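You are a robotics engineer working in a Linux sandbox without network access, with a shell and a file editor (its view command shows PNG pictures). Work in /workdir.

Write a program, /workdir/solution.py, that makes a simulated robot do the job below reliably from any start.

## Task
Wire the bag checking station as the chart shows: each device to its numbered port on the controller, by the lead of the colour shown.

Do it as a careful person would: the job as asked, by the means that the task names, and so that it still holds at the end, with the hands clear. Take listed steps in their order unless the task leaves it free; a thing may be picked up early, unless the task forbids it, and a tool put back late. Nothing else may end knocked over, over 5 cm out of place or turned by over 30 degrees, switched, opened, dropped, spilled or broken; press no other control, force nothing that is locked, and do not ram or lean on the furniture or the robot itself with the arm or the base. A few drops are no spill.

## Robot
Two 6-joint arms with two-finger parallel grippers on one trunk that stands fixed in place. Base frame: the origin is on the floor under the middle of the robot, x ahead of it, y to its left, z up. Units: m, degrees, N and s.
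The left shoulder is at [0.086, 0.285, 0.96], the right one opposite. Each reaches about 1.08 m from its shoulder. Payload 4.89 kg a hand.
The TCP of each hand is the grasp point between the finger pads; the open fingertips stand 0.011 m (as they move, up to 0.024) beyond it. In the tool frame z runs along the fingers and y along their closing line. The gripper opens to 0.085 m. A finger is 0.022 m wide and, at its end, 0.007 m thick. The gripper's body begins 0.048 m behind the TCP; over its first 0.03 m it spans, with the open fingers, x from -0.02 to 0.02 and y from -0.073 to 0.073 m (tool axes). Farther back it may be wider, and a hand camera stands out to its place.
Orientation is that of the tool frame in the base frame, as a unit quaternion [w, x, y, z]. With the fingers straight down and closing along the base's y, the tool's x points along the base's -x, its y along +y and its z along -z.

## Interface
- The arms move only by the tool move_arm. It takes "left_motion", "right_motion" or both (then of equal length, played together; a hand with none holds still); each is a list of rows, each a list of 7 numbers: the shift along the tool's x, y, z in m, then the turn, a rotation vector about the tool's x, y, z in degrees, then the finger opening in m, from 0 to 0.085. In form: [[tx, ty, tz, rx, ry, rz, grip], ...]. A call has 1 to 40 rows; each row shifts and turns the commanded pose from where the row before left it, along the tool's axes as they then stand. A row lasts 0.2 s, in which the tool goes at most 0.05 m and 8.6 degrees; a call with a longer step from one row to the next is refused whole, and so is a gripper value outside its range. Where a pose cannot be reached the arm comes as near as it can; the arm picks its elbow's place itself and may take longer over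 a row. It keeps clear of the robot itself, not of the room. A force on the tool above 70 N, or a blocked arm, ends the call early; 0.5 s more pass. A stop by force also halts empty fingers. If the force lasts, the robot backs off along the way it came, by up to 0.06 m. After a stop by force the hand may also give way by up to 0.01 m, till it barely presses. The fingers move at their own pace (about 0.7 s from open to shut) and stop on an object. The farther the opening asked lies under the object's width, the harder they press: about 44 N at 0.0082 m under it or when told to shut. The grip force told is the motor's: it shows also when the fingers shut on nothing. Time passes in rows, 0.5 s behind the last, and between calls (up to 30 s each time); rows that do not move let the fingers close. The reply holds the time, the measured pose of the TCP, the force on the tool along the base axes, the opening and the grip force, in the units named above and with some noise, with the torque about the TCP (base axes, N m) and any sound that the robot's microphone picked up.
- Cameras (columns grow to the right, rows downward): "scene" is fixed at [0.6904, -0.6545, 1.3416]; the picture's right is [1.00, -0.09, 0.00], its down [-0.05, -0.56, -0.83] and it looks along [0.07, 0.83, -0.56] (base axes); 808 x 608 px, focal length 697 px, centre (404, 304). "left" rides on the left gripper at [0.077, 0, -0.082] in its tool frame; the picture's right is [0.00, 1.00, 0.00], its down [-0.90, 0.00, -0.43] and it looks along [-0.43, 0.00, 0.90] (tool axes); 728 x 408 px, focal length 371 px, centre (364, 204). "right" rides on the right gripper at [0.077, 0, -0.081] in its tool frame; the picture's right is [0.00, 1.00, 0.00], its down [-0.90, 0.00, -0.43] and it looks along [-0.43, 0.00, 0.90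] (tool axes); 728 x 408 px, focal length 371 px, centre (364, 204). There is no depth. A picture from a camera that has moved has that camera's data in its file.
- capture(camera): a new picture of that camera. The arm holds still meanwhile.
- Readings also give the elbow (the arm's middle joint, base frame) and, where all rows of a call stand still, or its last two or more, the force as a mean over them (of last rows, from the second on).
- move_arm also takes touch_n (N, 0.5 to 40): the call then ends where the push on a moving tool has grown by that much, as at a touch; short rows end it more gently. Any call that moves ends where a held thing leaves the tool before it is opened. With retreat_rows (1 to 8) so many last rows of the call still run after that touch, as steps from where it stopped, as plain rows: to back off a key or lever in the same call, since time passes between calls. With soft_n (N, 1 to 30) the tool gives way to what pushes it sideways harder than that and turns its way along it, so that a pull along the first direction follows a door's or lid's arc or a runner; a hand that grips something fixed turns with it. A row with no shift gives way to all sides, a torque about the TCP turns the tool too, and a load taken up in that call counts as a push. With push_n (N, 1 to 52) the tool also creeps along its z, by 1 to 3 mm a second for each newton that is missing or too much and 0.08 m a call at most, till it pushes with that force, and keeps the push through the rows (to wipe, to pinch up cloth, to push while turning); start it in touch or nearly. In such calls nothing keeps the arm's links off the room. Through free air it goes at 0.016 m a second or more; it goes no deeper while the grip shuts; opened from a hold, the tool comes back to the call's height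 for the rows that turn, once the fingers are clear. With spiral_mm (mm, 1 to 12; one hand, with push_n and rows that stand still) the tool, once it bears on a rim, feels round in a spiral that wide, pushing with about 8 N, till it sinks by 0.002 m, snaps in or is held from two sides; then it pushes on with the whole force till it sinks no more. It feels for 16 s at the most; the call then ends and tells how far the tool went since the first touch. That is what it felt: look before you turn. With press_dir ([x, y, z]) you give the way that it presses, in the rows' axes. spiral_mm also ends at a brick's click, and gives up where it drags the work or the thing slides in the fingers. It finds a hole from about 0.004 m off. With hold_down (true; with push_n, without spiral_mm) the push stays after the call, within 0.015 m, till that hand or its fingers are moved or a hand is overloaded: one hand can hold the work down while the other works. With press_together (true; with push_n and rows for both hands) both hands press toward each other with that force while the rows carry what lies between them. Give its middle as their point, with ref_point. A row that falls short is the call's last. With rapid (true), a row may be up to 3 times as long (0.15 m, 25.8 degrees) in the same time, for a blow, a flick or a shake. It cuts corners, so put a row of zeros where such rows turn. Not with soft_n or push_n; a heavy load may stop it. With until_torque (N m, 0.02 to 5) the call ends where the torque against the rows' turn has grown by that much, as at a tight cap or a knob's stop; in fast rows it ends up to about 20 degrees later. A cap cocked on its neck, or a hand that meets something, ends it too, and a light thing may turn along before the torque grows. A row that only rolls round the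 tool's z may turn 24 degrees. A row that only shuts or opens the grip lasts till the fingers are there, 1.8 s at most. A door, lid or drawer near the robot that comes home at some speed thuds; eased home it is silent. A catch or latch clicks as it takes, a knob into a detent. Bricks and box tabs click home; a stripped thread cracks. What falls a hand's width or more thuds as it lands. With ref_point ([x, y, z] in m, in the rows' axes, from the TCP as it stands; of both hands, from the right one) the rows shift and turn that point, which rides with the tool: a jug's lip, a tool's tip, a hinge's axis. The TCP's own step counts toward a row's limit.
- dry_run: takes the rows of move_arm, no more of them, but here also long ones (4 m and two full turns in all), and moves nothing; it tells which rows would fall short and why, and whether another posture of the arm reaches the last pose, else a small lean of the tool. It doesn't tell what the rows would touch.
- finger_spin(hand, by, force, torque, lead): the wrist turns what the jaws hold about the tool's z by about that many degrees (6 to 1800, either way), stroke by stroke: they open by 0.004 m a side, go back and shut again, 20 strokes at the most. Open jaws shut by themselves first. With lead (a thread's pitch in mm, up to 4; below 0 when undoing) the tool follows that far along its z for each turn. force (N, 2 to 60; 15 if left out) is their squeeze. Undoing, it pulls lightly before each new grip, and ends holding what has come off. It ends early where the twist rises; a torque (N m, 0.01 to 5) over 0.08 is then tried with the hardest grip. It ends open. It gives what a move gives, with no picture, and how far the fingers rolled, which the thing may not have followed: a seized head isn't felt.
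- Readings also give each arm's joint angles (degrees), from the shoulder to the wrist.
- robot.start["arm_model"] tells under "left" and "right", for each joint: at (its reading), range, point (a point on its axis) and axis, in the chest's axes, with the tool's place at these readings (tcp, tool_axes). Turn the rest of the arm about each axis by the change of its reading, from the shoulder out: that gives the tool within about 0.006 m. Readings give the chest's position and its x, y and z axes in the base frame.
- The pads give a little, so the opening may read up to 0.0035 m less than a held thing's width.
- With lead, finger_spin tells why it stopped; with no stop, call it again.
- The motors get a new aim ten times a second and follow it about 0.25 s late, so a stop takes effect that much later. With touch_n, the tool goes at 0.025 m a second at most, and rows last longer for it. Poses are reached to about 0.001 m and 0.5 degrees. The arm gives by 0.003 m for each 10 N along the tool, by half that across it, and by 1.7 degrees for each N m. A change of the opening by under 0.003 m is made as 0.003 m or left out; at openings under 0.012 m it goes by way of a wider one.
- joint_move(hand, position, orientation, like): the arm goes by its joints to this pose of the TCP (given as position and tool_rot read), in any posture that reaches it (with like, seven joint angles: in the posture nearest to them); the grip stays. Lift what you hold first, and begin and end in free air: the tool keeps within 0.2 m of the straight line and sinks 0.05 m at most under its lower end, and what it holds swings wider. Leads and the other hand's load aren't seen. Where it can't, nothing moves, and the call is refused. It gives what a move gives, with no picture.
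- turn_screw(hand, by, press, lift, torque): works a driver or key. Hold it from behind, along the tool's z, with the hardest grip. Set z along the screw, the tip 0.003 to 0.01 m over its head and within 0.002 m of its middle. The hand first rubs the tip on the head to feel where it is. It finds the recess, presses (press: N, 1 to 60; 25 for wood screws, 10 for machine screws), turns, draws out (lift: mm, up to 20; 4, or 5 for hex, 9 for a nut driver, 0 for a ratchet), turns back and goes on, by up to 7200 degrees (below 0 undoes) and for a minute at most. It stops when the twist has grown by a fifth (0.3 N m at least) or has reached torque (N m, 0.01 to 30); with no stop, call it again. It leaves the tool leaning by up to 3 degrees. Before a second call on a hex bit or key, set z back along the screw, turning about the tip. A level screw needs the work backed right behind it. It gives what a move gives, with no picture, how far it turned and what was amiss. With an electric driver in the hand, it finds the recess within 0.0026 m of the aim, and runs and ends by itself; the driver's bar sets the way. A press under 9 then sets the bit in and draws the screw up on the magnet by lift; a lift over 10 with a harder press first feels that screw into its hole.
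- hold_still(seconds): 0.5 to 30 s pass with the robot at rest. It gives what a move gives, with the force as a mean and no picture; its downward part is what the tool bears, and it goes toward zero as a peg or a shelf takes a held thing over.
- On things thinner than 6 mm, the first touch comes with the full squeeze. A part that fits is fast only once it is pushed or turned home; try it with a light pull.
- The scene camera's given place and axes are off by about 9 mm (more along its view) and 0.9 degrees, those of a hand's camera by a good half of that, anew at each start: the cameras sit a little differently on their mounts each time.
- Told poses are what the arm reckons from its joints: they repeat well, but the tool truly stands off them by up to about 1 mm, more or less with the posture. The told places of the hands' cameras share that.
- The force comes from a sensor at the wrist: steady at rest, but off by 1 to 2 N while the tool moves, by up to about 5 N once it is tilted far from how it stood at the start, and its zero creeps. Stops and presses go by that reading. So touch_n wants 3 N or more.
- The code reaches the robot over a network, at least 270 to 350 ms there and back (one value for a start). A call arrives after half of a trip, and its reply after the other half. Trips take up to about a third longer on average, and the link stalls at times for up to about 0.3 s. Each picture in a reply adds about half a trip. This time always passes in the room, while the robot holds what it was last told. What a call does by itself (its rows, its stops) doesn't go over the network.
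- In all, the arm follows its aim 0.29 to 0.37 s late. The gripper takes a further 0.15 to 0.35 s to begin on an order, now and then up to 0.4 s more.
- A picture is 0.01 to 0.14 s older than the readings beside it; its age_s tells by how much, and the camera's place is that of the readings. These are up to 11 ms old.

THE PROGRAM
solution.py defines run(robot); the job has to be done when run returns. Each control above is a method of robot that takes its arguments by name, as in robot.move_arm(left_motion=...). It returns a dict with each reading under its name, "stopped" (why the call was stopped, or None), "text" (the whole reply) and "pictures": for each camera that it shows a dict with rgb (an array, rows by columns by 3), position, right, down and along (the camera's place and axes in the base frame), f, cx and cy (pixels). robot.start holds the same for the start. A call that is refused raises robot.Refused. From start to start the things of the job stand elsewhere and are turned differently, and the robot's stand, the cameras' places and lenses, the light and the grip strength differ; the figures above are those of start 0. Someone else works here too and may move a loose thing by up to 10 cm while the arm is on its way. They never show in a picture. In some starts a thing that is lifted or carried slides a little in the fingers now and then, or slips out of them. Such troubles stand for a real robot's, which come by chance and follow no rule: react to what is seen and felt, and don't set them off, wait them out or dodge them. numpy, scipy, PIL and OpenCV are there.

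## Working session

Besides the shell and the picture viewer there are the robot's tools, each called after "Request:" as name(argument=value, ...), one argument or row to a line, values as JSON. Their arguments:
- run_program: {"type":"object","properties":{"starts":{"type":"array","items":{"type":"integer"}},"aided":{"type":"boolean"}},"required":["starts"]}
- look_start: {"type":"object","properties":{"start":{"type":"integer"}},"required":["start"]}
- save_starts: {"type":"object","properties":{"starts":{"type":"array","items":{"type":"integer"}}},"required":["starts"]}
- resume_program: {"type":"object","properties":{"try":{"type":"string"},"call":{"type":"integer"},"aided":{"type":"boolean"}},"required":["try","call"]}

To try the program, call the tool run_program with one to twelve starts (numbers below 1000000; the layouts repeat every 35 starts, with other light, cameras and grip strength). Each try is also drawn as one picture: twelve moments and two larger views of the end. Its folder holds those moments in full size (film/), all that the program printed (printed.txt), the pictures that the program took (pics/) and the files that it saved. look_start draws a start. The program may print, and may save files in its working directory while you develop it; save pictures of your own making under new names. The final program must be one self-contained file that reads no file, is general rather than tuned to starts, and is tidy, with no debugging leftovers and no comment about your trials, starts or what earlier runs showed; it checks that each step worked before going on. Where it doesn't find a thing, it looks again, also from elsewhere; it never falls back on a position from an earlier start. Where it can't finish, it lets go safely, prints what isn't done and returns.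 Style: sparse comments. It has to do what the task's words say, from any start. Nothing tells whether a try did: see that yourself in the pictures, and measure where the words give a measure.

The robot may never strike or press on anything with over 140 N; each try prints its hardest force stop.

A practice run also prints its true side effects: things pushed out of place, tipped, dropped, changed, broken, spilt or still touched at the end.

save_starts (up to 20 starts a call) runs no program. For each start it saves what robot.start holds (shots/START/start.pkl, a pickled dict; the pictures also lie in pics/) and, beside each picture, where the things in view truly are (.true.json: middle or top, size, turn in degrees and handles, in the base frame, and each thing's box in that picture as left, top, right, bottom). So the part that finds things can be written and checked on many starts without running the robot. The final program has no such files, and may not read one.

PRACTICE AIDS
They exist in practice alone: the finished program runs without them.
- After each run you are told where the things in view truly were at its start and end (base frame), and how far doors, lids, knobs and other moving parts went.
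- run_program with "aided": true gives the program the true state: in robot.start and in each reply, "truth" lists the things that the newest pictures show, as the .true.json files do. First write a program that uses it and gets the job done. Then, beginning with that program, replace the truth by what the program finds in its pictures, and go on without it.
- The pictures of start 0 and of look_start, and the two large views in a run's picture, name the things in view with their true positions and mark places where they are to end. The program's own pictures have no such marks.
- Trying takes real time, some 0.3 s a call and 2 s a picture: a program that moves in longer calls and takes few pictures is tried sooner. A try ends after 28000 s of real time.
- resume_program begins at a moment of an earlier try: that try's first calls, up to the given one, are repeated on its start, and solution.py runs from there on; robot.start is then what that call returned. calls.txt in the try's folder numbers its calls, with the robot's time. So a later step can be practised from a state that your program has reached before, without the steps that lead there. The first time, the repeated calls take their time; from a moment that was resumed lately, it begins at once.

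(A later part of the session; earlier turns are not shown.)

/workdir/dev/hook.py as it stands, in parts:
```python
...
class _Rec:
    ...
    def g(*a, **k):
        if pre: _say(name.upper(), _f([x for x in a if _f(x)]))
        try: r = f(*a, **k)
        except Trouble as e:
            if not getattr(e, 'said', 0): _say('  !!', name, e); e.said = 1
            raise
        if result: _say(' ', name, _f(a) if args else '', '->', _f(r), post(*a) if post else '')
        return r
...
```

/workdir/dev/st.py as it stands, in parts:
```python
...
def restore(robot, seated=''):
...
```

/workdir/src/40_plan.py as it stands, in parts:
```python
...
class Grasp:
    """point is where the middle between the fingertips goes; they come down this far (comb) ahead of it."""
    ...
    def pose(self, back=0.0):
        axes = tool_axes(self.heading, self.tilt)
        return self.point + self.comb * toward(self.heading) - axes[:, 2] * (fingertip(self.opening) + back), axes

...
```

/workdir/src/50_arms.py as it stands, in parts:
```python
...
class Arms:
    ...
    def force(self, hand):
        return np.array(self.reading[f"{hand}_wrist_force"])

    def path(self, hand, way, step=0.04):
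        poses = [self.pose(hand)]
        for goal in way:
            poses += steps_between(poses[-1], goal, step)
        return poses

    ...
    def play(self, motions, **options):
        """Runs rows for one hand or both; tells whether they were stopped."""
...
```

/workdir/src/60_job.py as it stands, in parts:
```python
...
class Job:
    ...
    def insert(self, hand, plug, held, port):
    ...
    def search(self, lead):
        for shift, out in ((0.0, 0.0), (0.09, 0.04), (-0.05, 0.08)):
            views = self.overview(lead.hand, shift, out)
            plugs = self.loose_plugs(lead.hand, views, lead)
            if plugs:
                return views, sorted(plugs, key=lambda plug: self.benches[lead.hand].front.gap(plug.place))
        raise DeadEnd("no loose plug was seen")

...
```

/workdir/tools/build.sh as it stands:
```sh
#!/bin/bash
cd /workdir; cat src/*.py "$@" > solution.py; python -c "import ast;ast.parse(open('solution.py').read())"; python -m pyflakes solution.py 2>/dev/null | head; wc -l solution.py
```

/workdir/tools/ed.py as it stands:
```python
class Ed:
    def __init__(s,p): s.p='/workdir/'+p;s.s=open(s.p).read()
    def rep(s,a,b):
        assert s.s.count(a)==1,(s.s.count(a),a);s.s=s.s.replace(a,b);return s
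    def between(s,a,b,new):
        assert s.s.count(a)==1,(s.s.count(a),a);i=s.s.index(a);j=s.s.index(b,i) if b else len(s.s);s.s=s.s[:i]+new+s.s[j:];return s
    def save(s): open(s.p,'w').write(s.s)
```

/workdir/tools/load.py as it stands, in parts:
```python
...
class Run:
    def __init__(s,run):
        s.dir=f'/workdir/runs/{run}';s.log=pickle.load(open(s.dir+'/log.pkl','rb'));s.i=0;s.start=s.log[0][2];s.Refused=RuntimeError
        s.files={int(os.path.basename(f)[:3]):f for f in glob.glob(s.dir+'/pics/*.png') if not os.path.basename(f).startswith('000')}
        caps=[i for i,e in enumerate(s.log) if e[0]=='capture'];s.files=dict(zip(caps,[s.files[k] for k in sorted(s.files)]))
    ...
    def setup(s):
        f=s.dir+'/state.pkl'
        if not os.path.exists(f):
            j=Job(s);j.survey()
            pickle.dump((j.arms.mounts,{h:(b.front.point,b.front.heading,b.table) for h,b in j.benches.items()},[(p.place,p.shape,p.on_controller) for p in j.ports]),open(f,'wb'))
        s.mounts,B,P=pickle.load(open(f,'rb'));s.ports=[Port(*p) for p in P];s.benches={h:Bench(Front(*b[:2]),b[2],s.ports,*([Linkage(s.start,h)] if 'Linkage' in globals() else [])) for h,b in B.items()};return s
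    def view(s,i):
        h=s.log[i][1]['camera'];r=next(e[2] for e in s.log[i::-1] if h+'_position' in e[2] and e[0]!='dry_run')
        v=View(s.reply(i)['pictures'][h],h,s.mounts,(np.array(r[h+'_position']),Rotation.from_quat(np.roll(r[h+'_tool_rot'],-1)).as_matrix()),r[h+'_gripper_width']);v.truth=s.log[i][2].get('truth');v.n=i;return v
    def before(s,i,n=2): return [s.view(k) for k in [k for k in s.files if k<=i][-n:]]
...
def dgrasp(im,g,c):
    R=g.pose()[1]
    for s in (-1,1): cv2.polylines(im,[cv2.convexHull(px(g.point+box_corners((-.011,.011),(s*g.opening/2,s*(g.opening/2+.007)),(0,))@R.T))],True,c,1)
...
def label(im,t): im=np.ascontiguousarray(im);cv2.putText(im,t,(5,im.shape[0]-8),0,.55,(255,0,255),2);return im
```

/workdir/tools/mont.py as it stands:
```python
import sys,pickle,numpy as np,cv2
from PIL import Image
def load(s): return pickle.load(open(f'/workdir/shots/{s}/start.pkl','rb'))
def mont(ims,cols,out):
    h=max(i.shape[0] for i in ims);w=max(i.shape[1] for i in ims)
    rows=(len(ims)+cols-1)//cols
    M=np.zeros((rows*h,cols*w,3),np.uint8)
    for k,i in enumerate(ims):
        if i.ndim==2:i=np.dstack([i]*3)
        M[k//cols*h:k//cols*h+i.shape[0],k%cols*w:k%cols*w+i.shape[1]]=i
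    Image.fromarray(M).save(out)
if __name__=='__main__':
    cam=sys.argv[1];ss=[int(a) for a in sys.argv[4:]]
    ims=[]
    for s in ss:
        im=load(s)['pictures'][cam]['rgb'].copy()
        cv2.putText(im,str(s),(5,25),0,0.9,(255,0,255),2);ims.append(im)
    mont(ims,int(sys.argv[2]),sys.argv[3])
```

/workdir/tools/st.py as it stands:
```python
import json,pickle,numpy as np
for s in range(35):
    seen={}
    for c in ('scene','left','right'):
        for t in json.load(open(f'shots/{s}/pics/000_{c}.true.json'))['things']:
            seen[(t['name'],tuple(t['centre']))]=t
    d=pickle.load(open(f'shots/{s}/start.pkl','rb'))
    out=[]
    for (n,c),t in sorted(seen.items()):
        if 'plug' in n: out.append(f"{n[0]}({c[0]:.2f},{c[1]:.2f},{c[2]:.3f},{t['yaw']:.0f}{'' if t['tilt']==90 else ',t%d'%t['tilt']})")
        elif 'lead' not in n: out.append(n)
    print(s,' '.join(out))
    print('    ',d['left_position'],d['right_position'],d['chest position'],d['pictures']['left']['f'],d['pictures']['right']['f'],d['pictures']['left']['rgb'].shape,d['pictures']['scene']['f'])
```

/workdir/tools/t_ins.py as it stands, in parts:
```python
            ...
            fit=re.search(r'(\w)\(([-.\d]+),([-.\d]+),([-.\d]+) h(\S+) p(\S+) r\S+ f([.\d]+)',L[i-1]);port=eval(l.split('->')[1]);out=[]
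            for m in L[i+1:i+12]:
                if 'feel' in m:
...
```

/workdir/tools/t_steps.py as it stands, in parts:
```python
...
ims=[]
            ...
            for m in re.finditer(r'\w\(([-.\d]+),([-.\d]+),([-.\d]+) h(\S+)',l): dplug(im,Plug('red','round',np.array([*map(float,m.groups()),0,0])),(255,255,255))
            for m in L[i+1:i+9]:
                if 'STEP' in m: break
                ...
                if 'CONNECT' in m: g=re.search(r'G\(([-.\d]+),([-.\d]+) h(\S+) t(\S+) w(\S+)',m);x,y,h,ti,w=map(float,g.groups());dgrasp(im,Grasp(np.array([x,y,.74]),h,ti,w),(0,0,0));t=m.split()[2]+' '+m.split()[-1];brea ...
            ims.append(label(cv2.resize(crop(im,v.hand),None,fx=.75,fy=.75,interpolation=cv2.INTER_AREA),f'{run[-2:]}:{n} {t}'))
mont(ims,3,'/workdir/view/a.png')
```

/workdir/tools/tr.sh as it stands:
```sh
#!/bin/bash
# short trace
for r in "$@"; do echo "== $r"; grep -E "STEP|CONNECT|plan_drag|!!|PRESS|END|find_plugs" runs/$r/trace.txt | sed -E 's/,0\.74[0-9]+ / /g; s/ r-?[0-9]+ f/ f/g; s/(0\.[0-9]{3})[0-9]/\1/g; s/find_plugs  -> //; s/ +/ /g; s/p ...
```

Request:
resume_program(
  try="021_start54",
  call=339,
)

```text
start 54: the program ran to its end; ended at 739 s after 22 calls; force stops 0; side effects: check blue lead b is still touched; picture: runs/022_start54/film.png
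truly, at the start (base frame, m): blue lead middle [0.829, 0.317, 0.743]; blue plug middle [0.807, 0.182, 0.747], turned -179.0 degrees; blue plug middle [0.855, 0.182, 0.747], turned -179.0 degrees; yellow lead middle [0.708, -0.06, 0.743]; yellow plug middle [0.649, 0.105, 0.747], turned 17.0 degrees; yellow plug middle [0.695, 0.091, 0.747], turned 19.0 degrees; red lead middle [0.824, 0.461, 0.744]; red plug middle [0.79, 0.309, 0.747], turned 161.0 degrees; red plug middle [0.836, 0.293, 0.747], turned 161.0 degrees; green lead middle [0.775, -0.022, 0.743]; green plug middle [0.748, 0.112, 0.747], turned 2.0 degrees; green plug middle [0.8, 0.113, 0.747], turned -1.0 degrees
truly, at the end (base frame, m): blue lead middle [0.736, 0.299, 0.757]; blue plug middle [0.872, 0.235, 0.777], turned -90.0 degrees; blue plug middle [0.86, 0.367, 0.778], turned -89.0 degrees; yellow lead middle [0.739, -0.001, 0.759]; yellow plug middle [0.87, 0.185, 0.778], turned -90.0 degrees; yellow plug middle [0.87, -0.185, 0.779], turned -90.0 degrees; red lead middle [0.741, 0.311, 0.757]; red plug middle [0.87, 0.135, 0.778], turned -91.0 degrees; red plug middle [0.871, 0.505, 0.778], turned -90.0 degrees; green lead middle [0.742, 0.021, 0.758]; green plug middle [0.872, 0.085, 0.778], turned -90.0 degrees; green plug middle [0.872, -0.045, 0.778], turned -90.0 degrees; wiring chart middle [1.145, 0.195, 0.873], turned -82.0 degrees; cracked wheel middle [0.771, -0.59, 0.824], turned -90.0 degrees
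[ 0.   0.1 -0.2][-17.1  -1.    0.2]
[-0.2  0.1 -0.5][-5.8 -1.3 -2. ]
[-0.5  0.3 -0.9][ 9.2 -2.2 -3.8]
[-6.7  0.5  0.6][-1.2  0.4 -1.2]
[-9.4  0.4  1.2][-0.2  0.1  0.3]
[-12.5   0.5   0.6][-0.8  0.2  0.1]
[-15.5   0.6   0.8][-0.7  0.3  0.2]
[-26.7   0.2   0.5][-0.1  0.2  0.2]
[-0.00438434 -0.00189424  0.02600997] [-0.02891076 -0.00232032  0.03462817]
[-12.3   1.8  -0.7][-0.9  0.3  0.4]
[-9.5  1.9 -1.2][-3.6  0.6 -0.7]
[-9.3  1.9 -0.9][-12.5   0.2   0.5]
[-9.3  1.9 -0.9][-18.1   0.    2.4]
[-9.1  1.7 -0.8][-25.2   0.3   3.6]
[-8.6  1.3 -0.6][-31.7   0.7   4.5]
[-8.2  1.3 -1.2][-33.8   0.7   2.7]
[-5.4  1.5 -2.2][-32.5  -0.1   2. ]
[-4.   1.6 -2.3][-34.7   0.9   1.4]
[-1.7  1.6 -2.4][-31.9  -0.2   0.7]
[-0.4  1.4 -2.4][-34.7   0.5   1.3]
[ 0.9  1.4 -2.3][-35.1   0.1   0. ]
```

```bash
cd /workdir; cut -c1-150 runs/022_start54/trace.txt; cat > dev/e11.py <<'E'

def run(robot):
    job = restore(robot, '0234567'); A = job.arms; hand = 'left'; X = np.array([1.0, 0, 0])
    x0 = A.pose(hand)[0].copy()
    def step(d, r=(0,0,0)):
        R = A.pose(hand)[1]
        A.play({hand: [np.r_[np.array(d) @ R, np.array(r) @ R, 0].tolist(), [0.0] * 7, [0.0] * 7]})
        print(f"{np.round((A.pose(hand)[0]-x0)*1e3,1)}{A.force(hand)}{A.reading.get('heard') or ''}", end=' ')
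    for d in [-.004] * 3 + [-.003] * 2: step(d * X)
    print()
    for d in [.002] * 10: step(d * X)
    print()
    for r in ((0,0,3), (0,0,-6), (0,0,3), (0,3,0), (0,-6,0), (0,3,0), (4,0,0), (-8,0,0)): step(0.0005 * X, r)
E
tools/build.sh dev/st.py dev/e11.py dev/hook.py
```

```text
  9   fit_held  -> b(0.8436,0.3633,0.7786 h-1 p-3 r-0 f0.88) 
  9   sight_port  -> [0.8861, 0.3642, 0.778] 
 22 END t 739.3 cpu 1.1
1690 solution.py
```

Request:
resume_program(
  try="021_start54",
  call=339,
)

```text
start 54: the program ran to its end; ended at 742 s after 23 calls; force stops 0; side effects: check blue lead b is still touched; picture: runs/023_start54/film.png
truly, at the start (base frame, m): blue lead middle [0.829, 0.317, 0.743]; blue plug middle [0.807, 0.182, 0.747], turned -179.0 degrees; blue plug middle [0.855, 0.182, 0.747], turned -179.0 degrees; yellow lead middle [0.708, -0.06, 0.743]; yellow plug middle [0.649, 0.105, 0.747], turned 17.0 degrees; yellow plug middle [0.695, 0.091, 0.747], turned 19.0 degrees; red lead middle [0.824, 0.461, 0.744]; red plug middle [0.79, 0.309, 0.747], turned 161.0 degrees; red plug middle [0.836, 0.293, 0.747], turned 161.0 degrees; green lead middle [0.775, -0.022, 0.743]; green plug middle [0.748, 0.112, 0.747], turned 2.0 degrees; green plug middle [0.8, 0.113, 0.747], turned -1.0 degrees
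truly, at the end (base frame, m): blue lead middle [0.742, 0.298, 0.758]; blue plug middle [0.872, 0.235, 0.777], turned -89.0 degrees; blue plug middle [0.873, 0.365, 0.779], turned -90.0 degrees; yellow lead middle [0.739, -0.001, 0.759]; yellow plug middle [0.87, 0.185, 0.778], turned -90.0 degrees; yellow plug middle [0.87, -0.185, 0.779], turned -90.0 degrees; red lead middle [0.741, 0.312, 0.757]; red plug middle [0.87, 0.135, 0.778], turned -91.0 degrees; red plug middle [0.871, 0.505, 0.778], turned -90.0 degrees; green lead middle [0.742, 0.021, 0.758]; green plug middle [0.872, 0.085, 0.778], turned -90.0 degrees; green plug middle [0.872, -0.045, 0.778], turned -90.0 degrees; wiring chart middle [1.145, 0.195, 0.873], turned -82.0 degrees; cracked wheel middle [0.771, -0.59, 0.824], turned -90.0 degrees
[ 0.   0.1 -0.2][-17.1  -1.    0.2] [-0.2  0.1 -0.5][-5.8 -1.3 -2. ] [-0.5  0.3 -0.9][ 9.2 -2.2 -3.8] [-6.7  0.5  0.6][-1.2  0.4 -1.2] [-9.4  0.4  1.2][-0.2  0.1  0.3] 
[-7.3  0.3  0.5][-0.8  0.1  0.1] [-6.   0.4  0.5][-3.4 -1.   0.2] [-4.8  0.2  0.4][-5.2 -0.5  0.7] [-3.7  0.1  0.5][-9.4  0.2  1. ] [-1.8  0.5  0.3][-10.4   0.7   0.5] [-1.6  0.5  0.4][-17.5  -0.3   2. ] [-1.4  0.4  0.5][-19.7   0.5   2.3] [-0.8  0.2  0.7][-26.9   0.9   3.4] [0.5 0.2 0.3][-28.5   0.7   3. ] [1.  0.1 0.2][-31.7   0.6   2.5] 
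[ 1.7 -1.2 -0.4][-32.2  -3.5   2.5] [ 6.5  0.9 -1. ][-17.    1.2  -0.7]snap [ 6.8 -0.2 -0.6][-16.7  -1.1  -0.8] [ 7.7 -0.1  0.5][-18.2  -1.3   0.4] [ 6.   0.  -1.9][-23.2  -0.2  -1.8] [ 6.9 -0.1 -0.8][-23.5  -0.2   0. ] [ 7.1 -1.2 -0.8][-22.8  -1.9  -0.1] [ 7.1  1.  -1.1][-24.    2.1   0.3]
```

```bash
cd /workdir; sed -i 's/m\[1\]/m[1]/' tools/t_steps.py; tools/tr.sh 021_start66 | sed 's/ m0.0 c0.0//' | awk '$1>150 && $1<345'; python tools/t_steps.py 021_start66:0:400
```

```text
154 r(0.707,0.300 h-55 p0 f0.88) 
154 D(s0.070 G(0.644,0.372 h-36 t0 w0.016) swing0 draw0.03 -> r(0.687,0.322 h-52 p0 f0.00)) 
168 r(0.687,0.312 h-63 p2 f0.92) 
168 D(s0.070 G(0.633,0.391 h-44 t0 w0.016) swing-15 draw0.05 -> r(0.670,0.359 h-75 p0 f0.00)) 
182 r(0.675,0.357 h-90 p-1 f0.84) 
182 CONNECT left r(0.675,0.357 h-90 p-1 f0.84) P(0.084,0.776)
204 b(0.710,-0.006 h186 p0 f0.88) b(0.831,-0.107 h-78 p-18 f0.63) 
204 D(s0.410 G(0.790,0.000 h13 t0 w0.016) swing15 draw0.05 -> b(0.802,-0.066 h-54 p0 f0.00)) 
210 !! drag a move was stopped: stopped in row 3 (left hand): the force on the tool changed by as much as was asked; the commanded pose now lies on th
220 b(0.706,-0.008 h-180 p2 f0.85) b(0.831,-0.107 h-77 p-21 f0.52) 
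220 D(s0.350 G(0.847,0.025 h46 t30 w0.016) swing30 draw0.05 -> b(0.809,-0.062 h-65 p0 f0.00)) 
225 !! drag the arm has no room for its way
233 b(0.707,-0.012 h-175 p1 f0.86) b(0.831,-0.111 h-80 p-5 f0.59) 
233 D(s0.370 G(0.821,0.004 h32 t0 w0.016) swing30 draw0.05 -> b(0.802,-0.070 h-55 p0 f0.00)) 
238 !! drag the fingers did not get the cord
246 b(0.706,-0.012 h-172 p0 f0.87) b(0.831,-0.111 h-81 p-3 f0.55) 
246 D(s0.420 G(0.772,-0.008 h9 t0 w0.016) swing0 draw0.05 -> b(0.806,-0.068 h-60 p0 f0.00)) 
252 !! drag a move was stopped: stopped in row 4 (left hand): the force on the tool changed by as much as was asked; the commanded pose now lies on th
262 b(0.706,-0.036 h169 p3 f0.85) b(0.827,-0.121 h101 p1 f0.25) 
262 None 
262 D(s0.040 G(0.771,-0.052 h-4 t0 w0.016) swing-60 draw0.03 -> b(0.715,-0.064 h108 p0 f0.00)) 
264 !! cord_offset the cord is no longer where it was
271 b(0.706,-0.036 h169 p3 f0.82) 
271 D(s0.040 G(0.771,-0.052 h-4 t0 w0.016) swing-60 draw0.03 -> b(0.715,-0.064 h108 p0 f0.00)) 
273 !! cord_offset the cord is no longer where it was
280 b(0.706,-0.036 h168 p3 f0.85) b(0.826,-0.099 h87 p-3 f0.21) 
280 None 
280 D(s0.080 G(0.810,-0.045 h17 t0 w0.016) swing-75 draw0.03 -> b(0.712,-0.065 h97 p0 f0.00)) 
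282 !! cord_offset the cord is no longer where it was
289 b(0.706,-0.036 h168 p4 f0.81) 
289 D(s0.020 G(0.751,-0.048 h-13 t0 w0.016) swing-60 draw0.03 -> b(0.714,-0.065 h107 p0 f0.00)) 
291 !! cord_offset the cord is no longer where it was
299 y(0.652,-0.010 h94 p-0 f0.70) y(0.637,-0.026 h87 p-3 f0.66) 
299 CONNECT right y(0.652,-0.010 h94 p-0 f0.70) P(-0.235,0.778)
315 PRESS_HOME right y(0.652,-0.010 h94 p-0 f0.70) P(-0.235,0.778)
333 y(0.629,-0.078 h80 p5 f0.96) 
333 CONNECT left y(0.629,-0.078 h80 p5 f0.96) P(0.134,0.776)Traceback (most recent call last):
  File "/workdir/tools/t_steps.py", line 20, in <module>
    if 'CONNECT' in m: g=re.search(r'G\(([-.\d]+),([-.\d]+) h(\S+) t(\S+) w(\S+)',m);x,y,h,ti,w=map(float,g.groups());dgrasp(im,Grasp(np.array([x,y,.74]),h,ti,w),(0,0,0));t=m.split()[2]+' '+m.split()[-1];break
                                                                                                          ^^^^^^^^
AttributeError: 'NoneType' object has no attribute 'groups'
```

View /workdir/view/a.png

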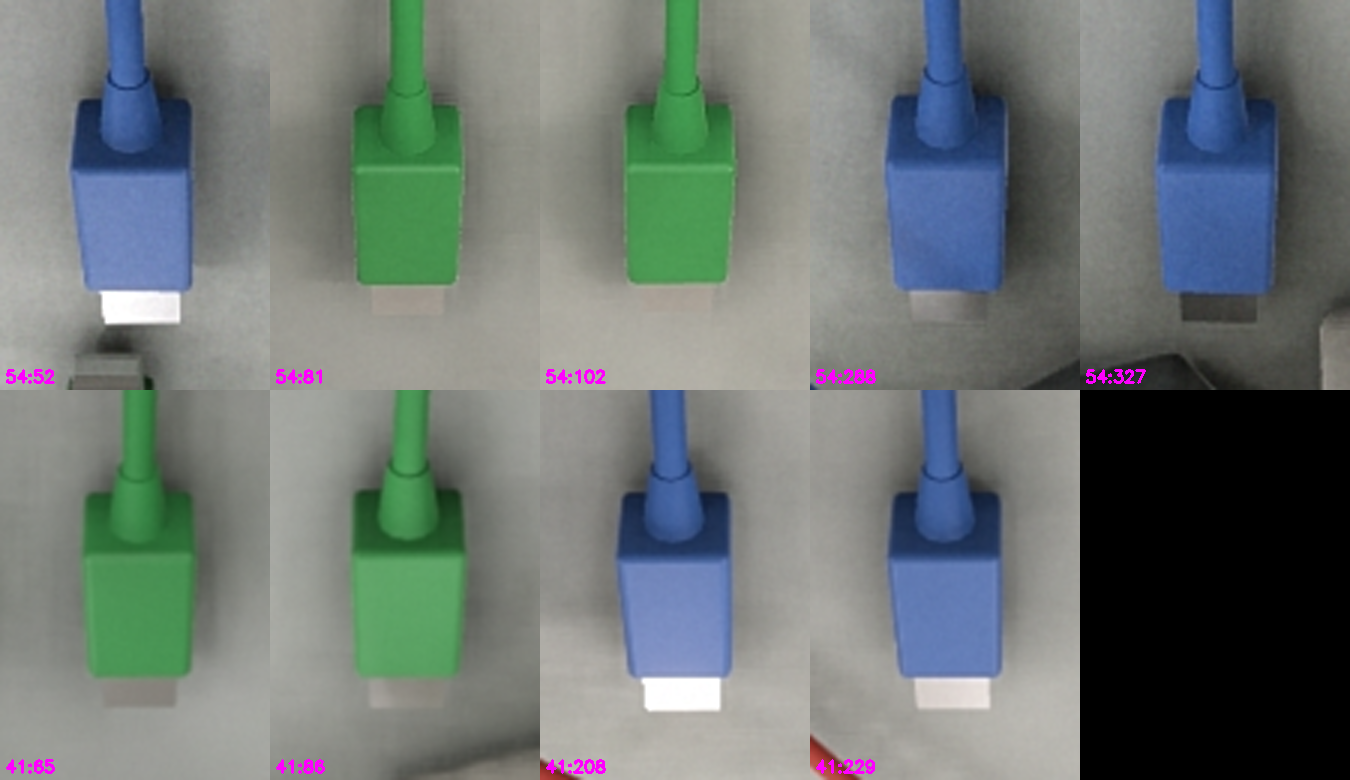

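```bash
cd /workdir; python - <<'E'
import sys; sys.path.insert(0,'tools')
from ed import Ed
e=Ed('tools/t_steps.py')
e.between("                if 'CONNECT' in m:","            ims.append","""                if 'CONNECT' in m: g=re.search(r'\\w\\(([-.\\d]+),([-.\\d]+),([-.\\d]+) h(\\S+)',m);x,y,z,h=map(float,g.groups());dgrasp(im,Grasp(np.array([x,y,.74]),h,20,.03),(0,0,0));t=m.split()[2]+' '+m.split()[-1];break
""").rep("L[i+1:i+9]","L[i+1:i+12]").rep("fx=.75,fy=.75","fx=.7,fy=.7").save()
E
python tools/t_steps.py 021_start66:0:225; tools/tr.sh 021_start66 | sed 's/ m0.0 c0.0//' | awk '$1<150'
```

```text
 43 b(0.728,0.168 h-86 p-3 f0.93) b(0.681,0.164 h-87 p10 f0.85) 
 43 y(0.669,-0.044 h94 p-1 f0.93) y(0.696,-0.036 h98 p-7 f0.93) 
 43 r(0.838,0.127 h-127 p1 f0.93) r(0.799,0.155 h-127 p2 f0.91) 
 43 g(0.765,0.038 h69 p4 f0.95) g(0.809,0.018 h69 p3 f0.92) 
 49 g(0.765,0.038 h69 p4 f0.95) g(0.809,0.018 h68 p2 f0.92) 
 49 CONNECT right g(0.809,0.018 h68 p2 f0.92) P(-0.095,0.778)
 71 g(0.758,0.018 h70 p2 f0.94) 
 71 CONNECT right g(0.758,0.018 h70 p2 f0.94) P(0.034,0.776)
 94 r(0.838,0.126 h-127 p1 f0.91) r(0.799,0.155 h-127 p2 f0.89) 
 94 D(s0.300 G(0.860,0.421 h13 t30 w0.016) swing30 draw0.12 -> r(0.783,0.233 h-63 p0 f0.00)) 
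108 r(0.786,0.243 h-86 p1 f0.91) r(0.736,0.254 h-82 p-1 f0.87) 
108 CONNECT left r(0.786,0.243 h-86 p1 f0.91) P(0.454,0.775)
123 PRESS_HOME left r(0.786,0.243 h-86 p1 f0.91) P(0.453,0.776)
140 r(0.732,0.264 h-78 p1 f0.79) 
140 D(s0.070 G(0.691,0.348 h-43 t0 w0.016) swing15 draw0.05 -> r(0.699,0.301 h-57 p0 f0.00)) 
```

View /workdir/view/a.png

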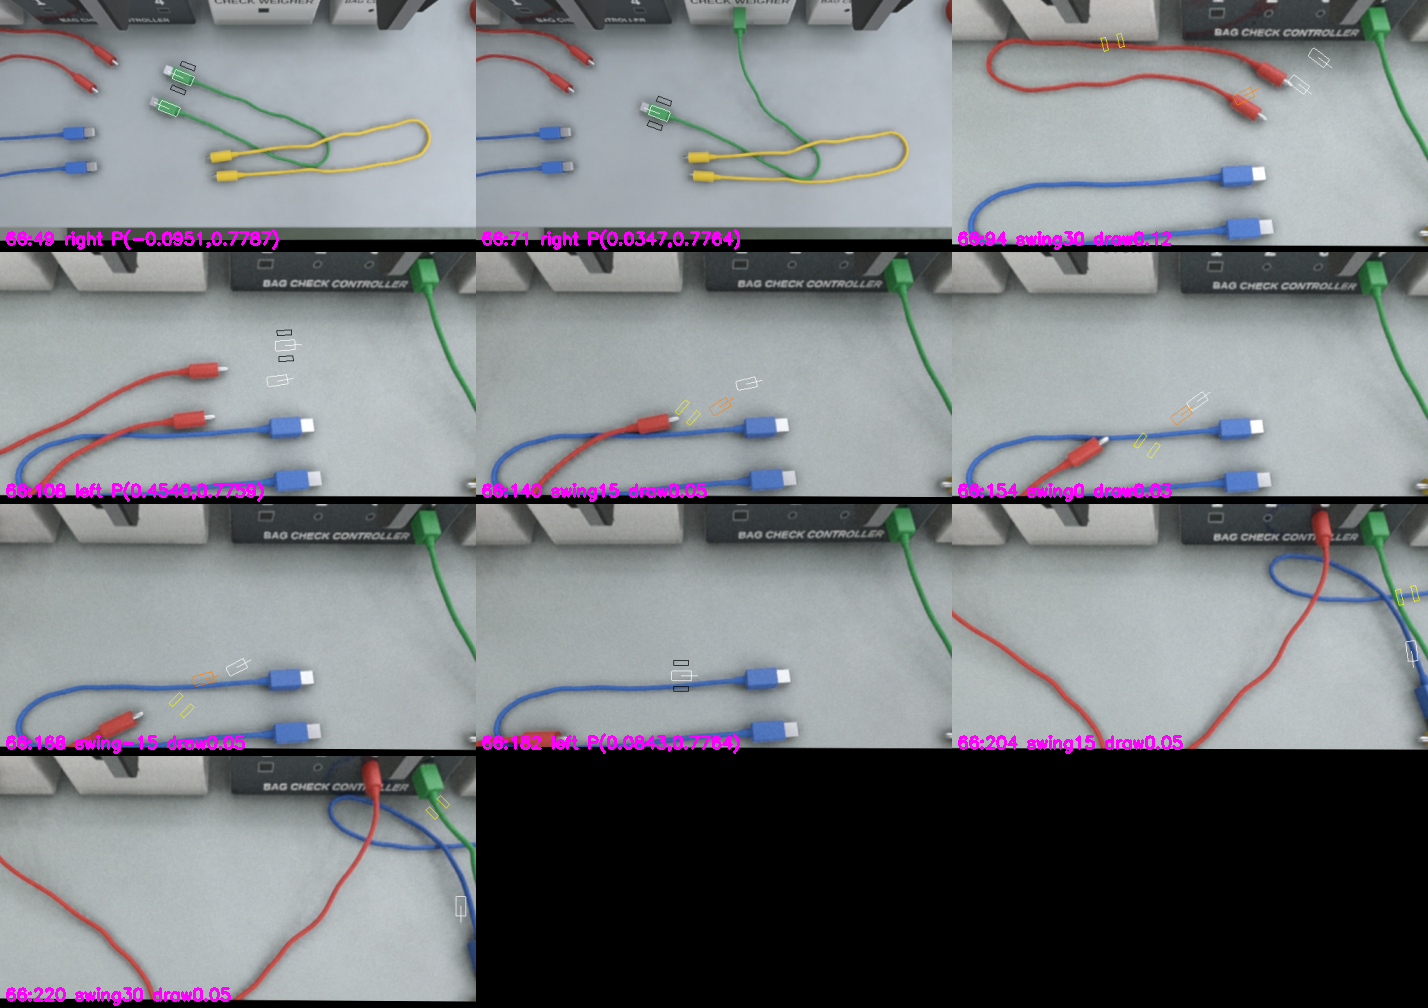

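```bash
cd /workdir; sed -i "s/int(os.path.basename(f)\[:3\])/int(os.path.basename(f).split('_')[0])/" tools/load.py; python - <<'E'
exec(open('/workdir/tools/load.py').read())
R=Run('021_start66').setup()
ks=[k for k in R.files if 178<=k<=204];print(ks)
mont([label(R.view(k).rgb,str(k)) for k in (180,184,190,202)],2,'view/a.png')
E
awk '$1>=182 && $1<=200' runs/021_start66/trace.txt | cut -c1-130
```

```text
[178, 180, 182, 184, 191, 200, 202, 204]
182   find_plugs  -> r(0.6751,0.3573,0.7465 h-90 p-1 r-0 f0.84) 
182   plan_grasp  -> G(0.675,0.359 h-90 t20 w0.024 m0.06 c18) 
182 CONNECT left r(0.6751,0.3573,0.7465 h-90 p-1 r-0 f0.84) P(0.0843,0.7764)
184   look_again  -> r(0.6754,0.3592,0.7464 h-90 p-2 r-0 f0.99) 
184   plan_grasp  -> G(0.675,0.361 h-90 t20 w0.024 m0.06 c22) 
186   feel  -> True [0.6754 0.3097 0.766 ] F[0.3, 0.7, 1.8]
186   come_down  -> True -0.0001 
188   feel  -> False [0.6755 0.3696 0.767 ] F[0.2, -0.2, 0.3]
189   grip left 0.0000 -> None (0.014, 44.1)
191   fit_held  -> r(0.8457,0.0827,0.7741 h-0 p1 r0 f0.85) 
191   sight_port  -> [0.8845, 0.0841, 0.7766] 
193   feel  -> False [0.8518 0.0849 0.7989] F[-3.4, -0.9, 1.6]
194   feel  -> False [0.8531 0.085  0.7994] F[-7.2, -0.2, 2.1]
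195   feel  -> False [0.8583 0.0848 0.7991] F[-8.9, 0.8, 2.6]
196   play {'touch_n': 36} [0.8596 0.0848 0.799 ] [-11.9, 1.0, 1.4] snap 
196   feel  -> False [0.8596 0.0848 0.799 ] F[-11.9, 1.0, 1.4]
197   grip left 0.0260 -> None (0.0263, 0.0)
198 STEP blueTraceback (most recent call last):
  File "<stdin>", line 4, in <module>
  File "<string>", line 39, in view
KeyError: 'camera'
```

View /workdir/view/a.png

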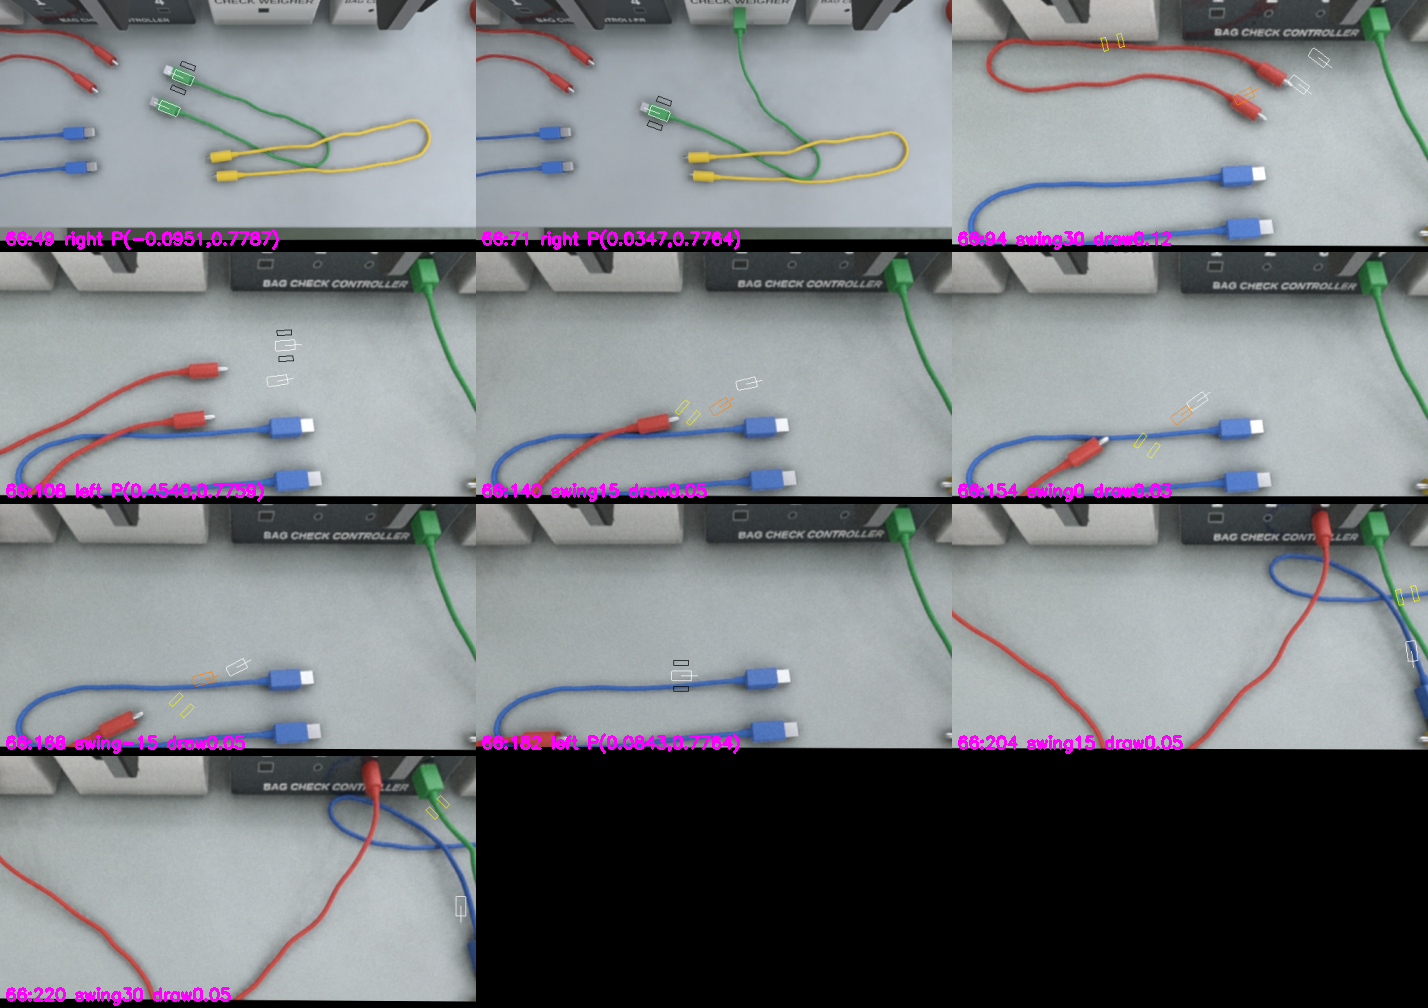

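```bash
cd /workdir; cat > tools/show.py <<'E'
exec(open('/workdir/tools/load.py').read())
ims=[]
for a in sys.argv[1:]:
    run,ks=a.split(':');R=Run(run).setup()
    for k in ks.split(','):
        v=R.before(int(k),1)[0];ims.append(label(v.rgb,f'{run[-2:]}:{v.n}'))
mont(ims,2,'/workdir/view/a.png')
E
python tools/show.py 021_start66:180,184,191,202
```

```text
(no output)
```

View /workdir/view/a.png

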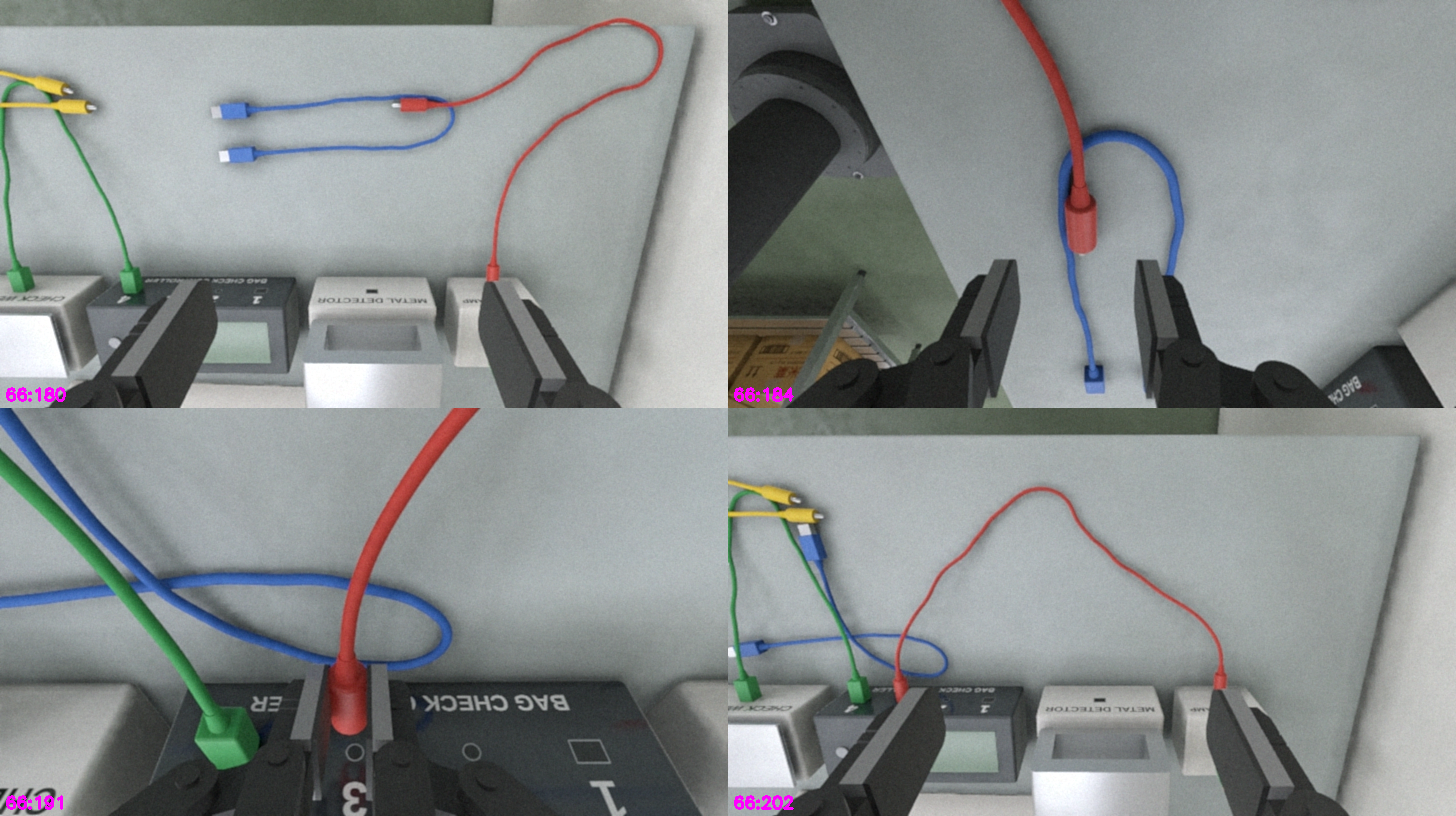

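```bash
cd /workdir; for s in 41 50 54 62 64 67; do echo "== $s"; grep -B5 '!!' runs/021_start$s/trace.txt | grep -vE "STEP|feel|come_down|find_plugs|^--|plan_drag  -> None|no way" | sed -E 's/ +/ /g; s/(0\.[0-9]{3})[0-9]/\1/g' | cut -c1-110 | uniq | head -12; done
```

```text
== 41
158 plan_grasp -> G(0.808,0.345 h-51 t20 w0.024 m0.045 c15) 
163 grip left 0.000 -> None (0.0, 33.8)
163 !! pick the fingers did not get the plug
173 plan_grasp -> G(0.773,0.370 h32 t20 w0.024 m0.045 c12) 
178 grip left 0.000 -> None (0.005, 39.1)
178 !! pick the fingers did not get the plug
== 50
121 CONNECT left r(0.807,0.240,0.747 h-69 p1 r-0 f0.92) P(0.455,0.777)
123 look_again -> r(0.807,0.240,0.747 h-69 p-1 r0 f1.00) 
123 plan_grasp -> G(0.806,0.243 h-69 t20 w0.024 m0.045 c12) 
125 !! pick the fingers came down on something
132 CONNECT left r(0.807,0.240,0.747 h-69 p1 r-0 f0.93) P(0.455,0.777)
134 look_again -> r(0.807,0.240,0.747 h-69 p-1 r0 f1.00) 
134 plan_grasp -> G(0.807,0.242 h-69 t20 w0.024 m0.045 c12) 
136 !! pick the fingers came down on something
== 54
 65 grip left 0.028 -> None (0.028, 0.1)
 72 plan_grasp -> None 
216 plan_grasp -> G(0.662,0.017 h78 t20 w0.024 m0.06 c12) 
221 grip left 0.000 -> None (0.0, 28.0)
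221 !! pick the fingers did not get the plug
286 CONNECT left b(0.836,0.250,0.747 h-44 p-4 r1 f0.74) P(0.363,0.778)
288 look_again -> b(0.836,0.250,0.747 h-46 p-2 r0 f1.00) 
288 plan_grasp -> G(0.836,0.253 h-46 t20 w0.024 m0 c13) 
290 !! pick the fingers came down on something
== 62
206 plan_grasp -> G(0.684,-0.004 h62 t20 w0.024 m0.06 c20) 
206 plan_grasp -> G(0.635,0.017 h64 t20 w0.026 m0 c0) 
206 CONNECT right y(0.684,-0.002,0.746 h62 p1 r-0 f0.66) P(-0.234,0.778)
208 look_again -> y(0.684,-0.001,0.746 h-119 p2 r0 f0.93) 
208 plan_grasp -> G(0.686,0.001 h-119 t20 w0.024 m0.032 c45) 
215 plan_grasp -> G(0.684,-0.004 h62 t20 w0.024 m0.06 c16) 
215 plan_grasp -> G(0.638,0.016 h63 t20 w0.026 m0 c1) 
215 CONNECT right y(0.684,-0.002,0.746 h62 p2 r0 f0.66) P(-0.234,0.778)
217 look_again -> y(0.684,-0.001,0.746 h-119 p2 r0 f0.93) 
217 plan_grasp -> G(0.686,0.001 h-119 t20 w0.024 m0.032 c50) 
240 plan_grasp -> G(0.698,-0.029 h108 t20 w0.030 m0 c1) 
244 grip right 0.000 -> None (0.014, 29.0)
== 64
246 cord_offset -> [-0.003, 0.002, 0.0] 
249 grip right 0.000 -> None (0.004, 38.7)
250 play {'touch_n': 5.5} [ 0.737 -0.206 0.783] [1.6, 1.7, 0.0] None nd): the force on the tool changed by as 
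250 !! drag a move was stopped: stopped in row 6 (right hand): the force on the tool changed by as much as was
== 67
 85 plan_grasp -> G(0.846,-0.127 h-31 t20 w0.032 m0 c0) 
 85 CONNECT right g(0.848,-0.127,0.747 h-31 p-2 r-1 f0.81) P(-0.045,0.778)
 87 look_again -> g(0.847,-0.128,0.746 h150 p1 r0 f1.00) 
 87 plan_grasp -> None 
 87 !! pick there is no room to take the plug
 94 plan_grasp -> G(0.847,-0.127 h-31 t20 w0.032 m0 c0) 
 94 CONNECT right g(0.848,-0.128,0.747 h-31 p-3 r-0 f0.79) P(-0.045,0.778)
 96 look_again -> g(0.847,-0.128,0.746 h150 p1 r0 f1.00) 
 96 plan_grasp -> None 
 96 !! pick there is no room to take the plug
140 plan_grasp -> None 
258 plan_grasp -> None 
```

```bash
cd /workdir; python tools/show.py 021_start41:158,168,173 021_start54:216 021_start50:123 021_start62:208
```

```text
(no output)
```

View /workdir/view/a.png

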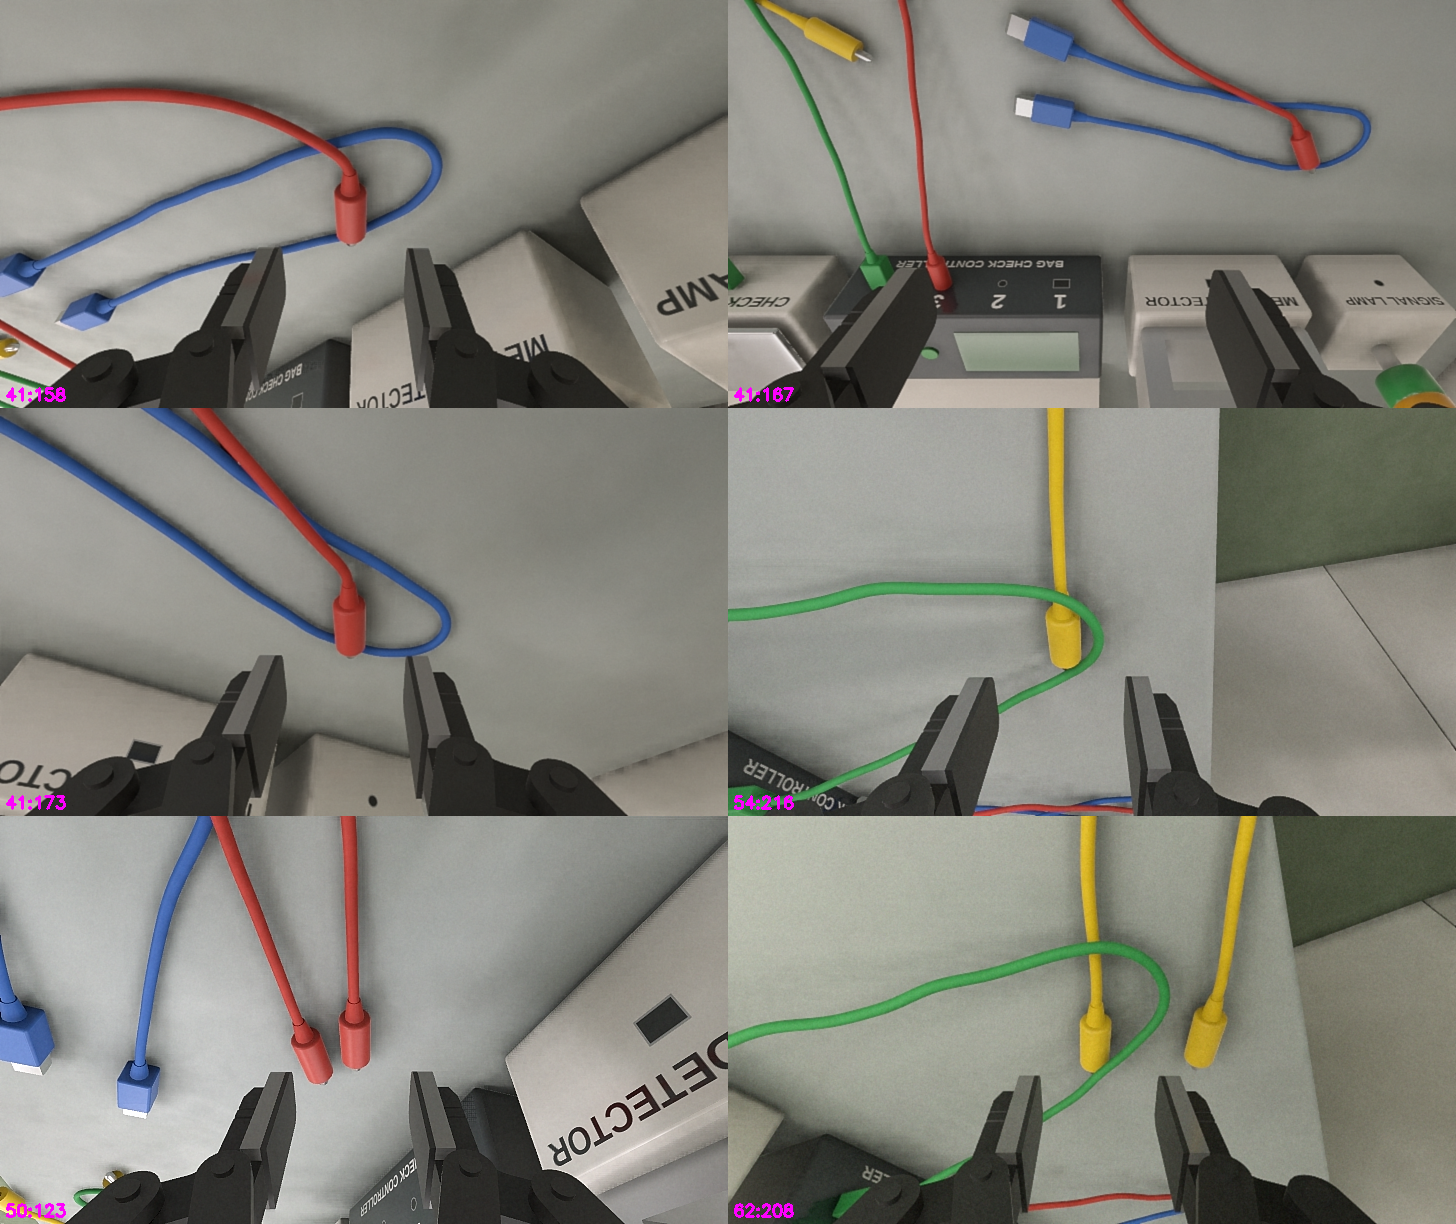

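```bash
cd /workdir; for a in 66:115:132 66:305:326 49:0:0; do IFS=: read s x y <<< $a; if [ $x = 0 ]; then n=$(grep -m1 PRESS runs/021_start$s/trace.txt | awk '{print $1}'); x=$((n-8)); y=$((n+9)); fi; echo == $s; awk -v x=$x -v y=$y '$1>=x && $1<=y' runs/021_start$s/trace.txt | sed -E 's/ +/ /g' | grep -v "grip left 0.02\|play {'touch_n': 36\|STEP" | cut -c1-100; done
```

```text
== 66
116 fit_held -> r(0.8499,0.4523,0.7720 h-0 p3 r-0 f0.81) 
116 sight_port -> [0.8853, 0.4536, 0.7761] 
118 feel -> False [0.8523 0.4554 0.8015] F[-0.1, 0.6, 0.7]
119 feel -> False [0.8538 0.4549 0.801 ] F[-2.5, -0.6, -1.6]
120 feel -> False [0.8563 0.4546 0.801 ] F[-12.9, 0.2, 2.6]
121 feel -> False [0.8576 0.4547 0.8014] F[-22.2, -0.7, 1.6]
122 feel -> False [0.8581 0.4548 0.8014] F[-28.5, 0.1, 2.3]
123 fit_held -> r(0.8729,0.4534,0.7748 h-0 p-3 r-0 f0.80) 
123 PRESS_HOME left r(0.7867,0.2431,0.7465 h-86 p1 r0 f0.91) P(0.4536,0.7761)
127 grip left 0.0000 -> None (0.0036, 40.7)
128 feel -> False [0.8299 0.4538 0.7943] F[-9.2, 0.0, 1.9]
129 feel -> False [0.831 0.4537 0.7944] F[-15.5, 0.5, 2.5]
130 feel -> False [0.832 0.4537 0.7938] F[-20.1, 0.7, 2.4]
131 feel -> False [0.8337 0.4538 0.7937] F[-25.6, -0.4, 2.3]
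132 feel -> False [0.8344 0.4538 0.7933] F[-35.4, 0.6, 1.7]
== 66
305 feel -> False [ 0.6533 -0.0192 0.7677] F[1.5, 0.1, -1.0]
306 grip right 0.0000 -> None (0.014, 43.9)
308 fit_held -> y(0.8414,-0.2341,0.7761 h0 p1 r-0 f0.96) 
308 sight_port -> [0.8843, -0.2351, 0.7786] 
310 feel -> False [ 0.8564 -0.2351 0.8011] F[-0.2, -0.5, -0.1]
311 feel -> False [ 0.8583 -0.2351 0.8012] F[-3.8, -0.5, 1.6]
312 feel -> False [ 0.8604 -0.2353 0.8014] F[-15.4, -0.5, 1.7]
313 feel -> False [ 0.8616 -0.2351 0.8015] F[-23.9, -1.6, 3.0]
314 feel -> False [ 0.8621 -0.2353 0.8017] F[-29.9, -1.1, 4.1]
315 fit_held -> y(0.8698,-0.2352,0.7791 h0 p-5 r-0 f0.96) 
315 PRESS_HOME right y(0.6521,-0.0103,0.7471 h94 p-0 r-0 f0.70) P(-0.2351,0.7786)
316 grip right 0.0240 -> None (0.0244, 0.1)
319 grip right 0.0000 -> None (0.0031, 43.8)
320 feel -> False [ 0.8299 -0.2352 0.7968] F[-6.5, 0.0, 1.5]
321 feel -> False [ 0.8314 -0.2351 0.7967] F[-11.7, 0.1, 1.4]
322 feel -> False [ 0.8329 -0.2347 0.7963] F[-16.4, 1.0, 0.6]
323 feel -> False [ 0.8339 -0.2344 0.7957] F[-21.0, -0.1, 0.3]
324 feel -> False [ 0.8348 -0.2346 0.7955] F[-27.4, 0.2, 1.1]
325 feel -> False [ 0.8351 -0.2346 0.7951] F[-34.3, 0.7, 1.1]
326 grip right 0.0151 -> None (0.0148, 0.1)
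== 49
217 fit_held -> y(0.8427,-0.1360,0.7772 h0 p-8 r0 f0.95) 
217 sight_port -> [0.8853, -0.1357, 0.7778] 
219 feel -> False [ 0.8551 -0.1354 0.7998] F[-0.4, 3.0, 2.3]
220 feel -> False [ 0.8569 -0.1349 0.7994] F[-1.9, 2.4, 1.8]
221 feel -> False [ 0.8601 -0.1347 0.7994] F[-11.4, 0.4, 2.7]
222 feel -> False [ 0.8609 -0.135 0.7995] F[-17.9, 2.3, 2.5]
223 feel -> False [ 0.8617 -0.1349 0.7997] F[-24.8, -0.1, 3.1]
224 fit_held -> y(0.8719,-0.1354,0.7776 h-0 p-3 r0 f0.96) 
224 PRESS_HOME right y(0.6930,0.1549,0.7468 h129 p-8 r-0 f0.93) P(-0.1357,0.7778)
225 grip right 0.0240 -> None (0.0237, 0.1)
228 grip right 0.0000 -> None (0.006, 29.2)
229 feel -> False [ 0.8293 -0.1348 0.7963] F[-13.9, 1.8, 2.8]
230 feel -> False [ 0.833 -0.1349 0.7967] F[-9.4, 2.5, 1.8]
231 grip right 0.0180 -> None (0.0181, 0.1)
```

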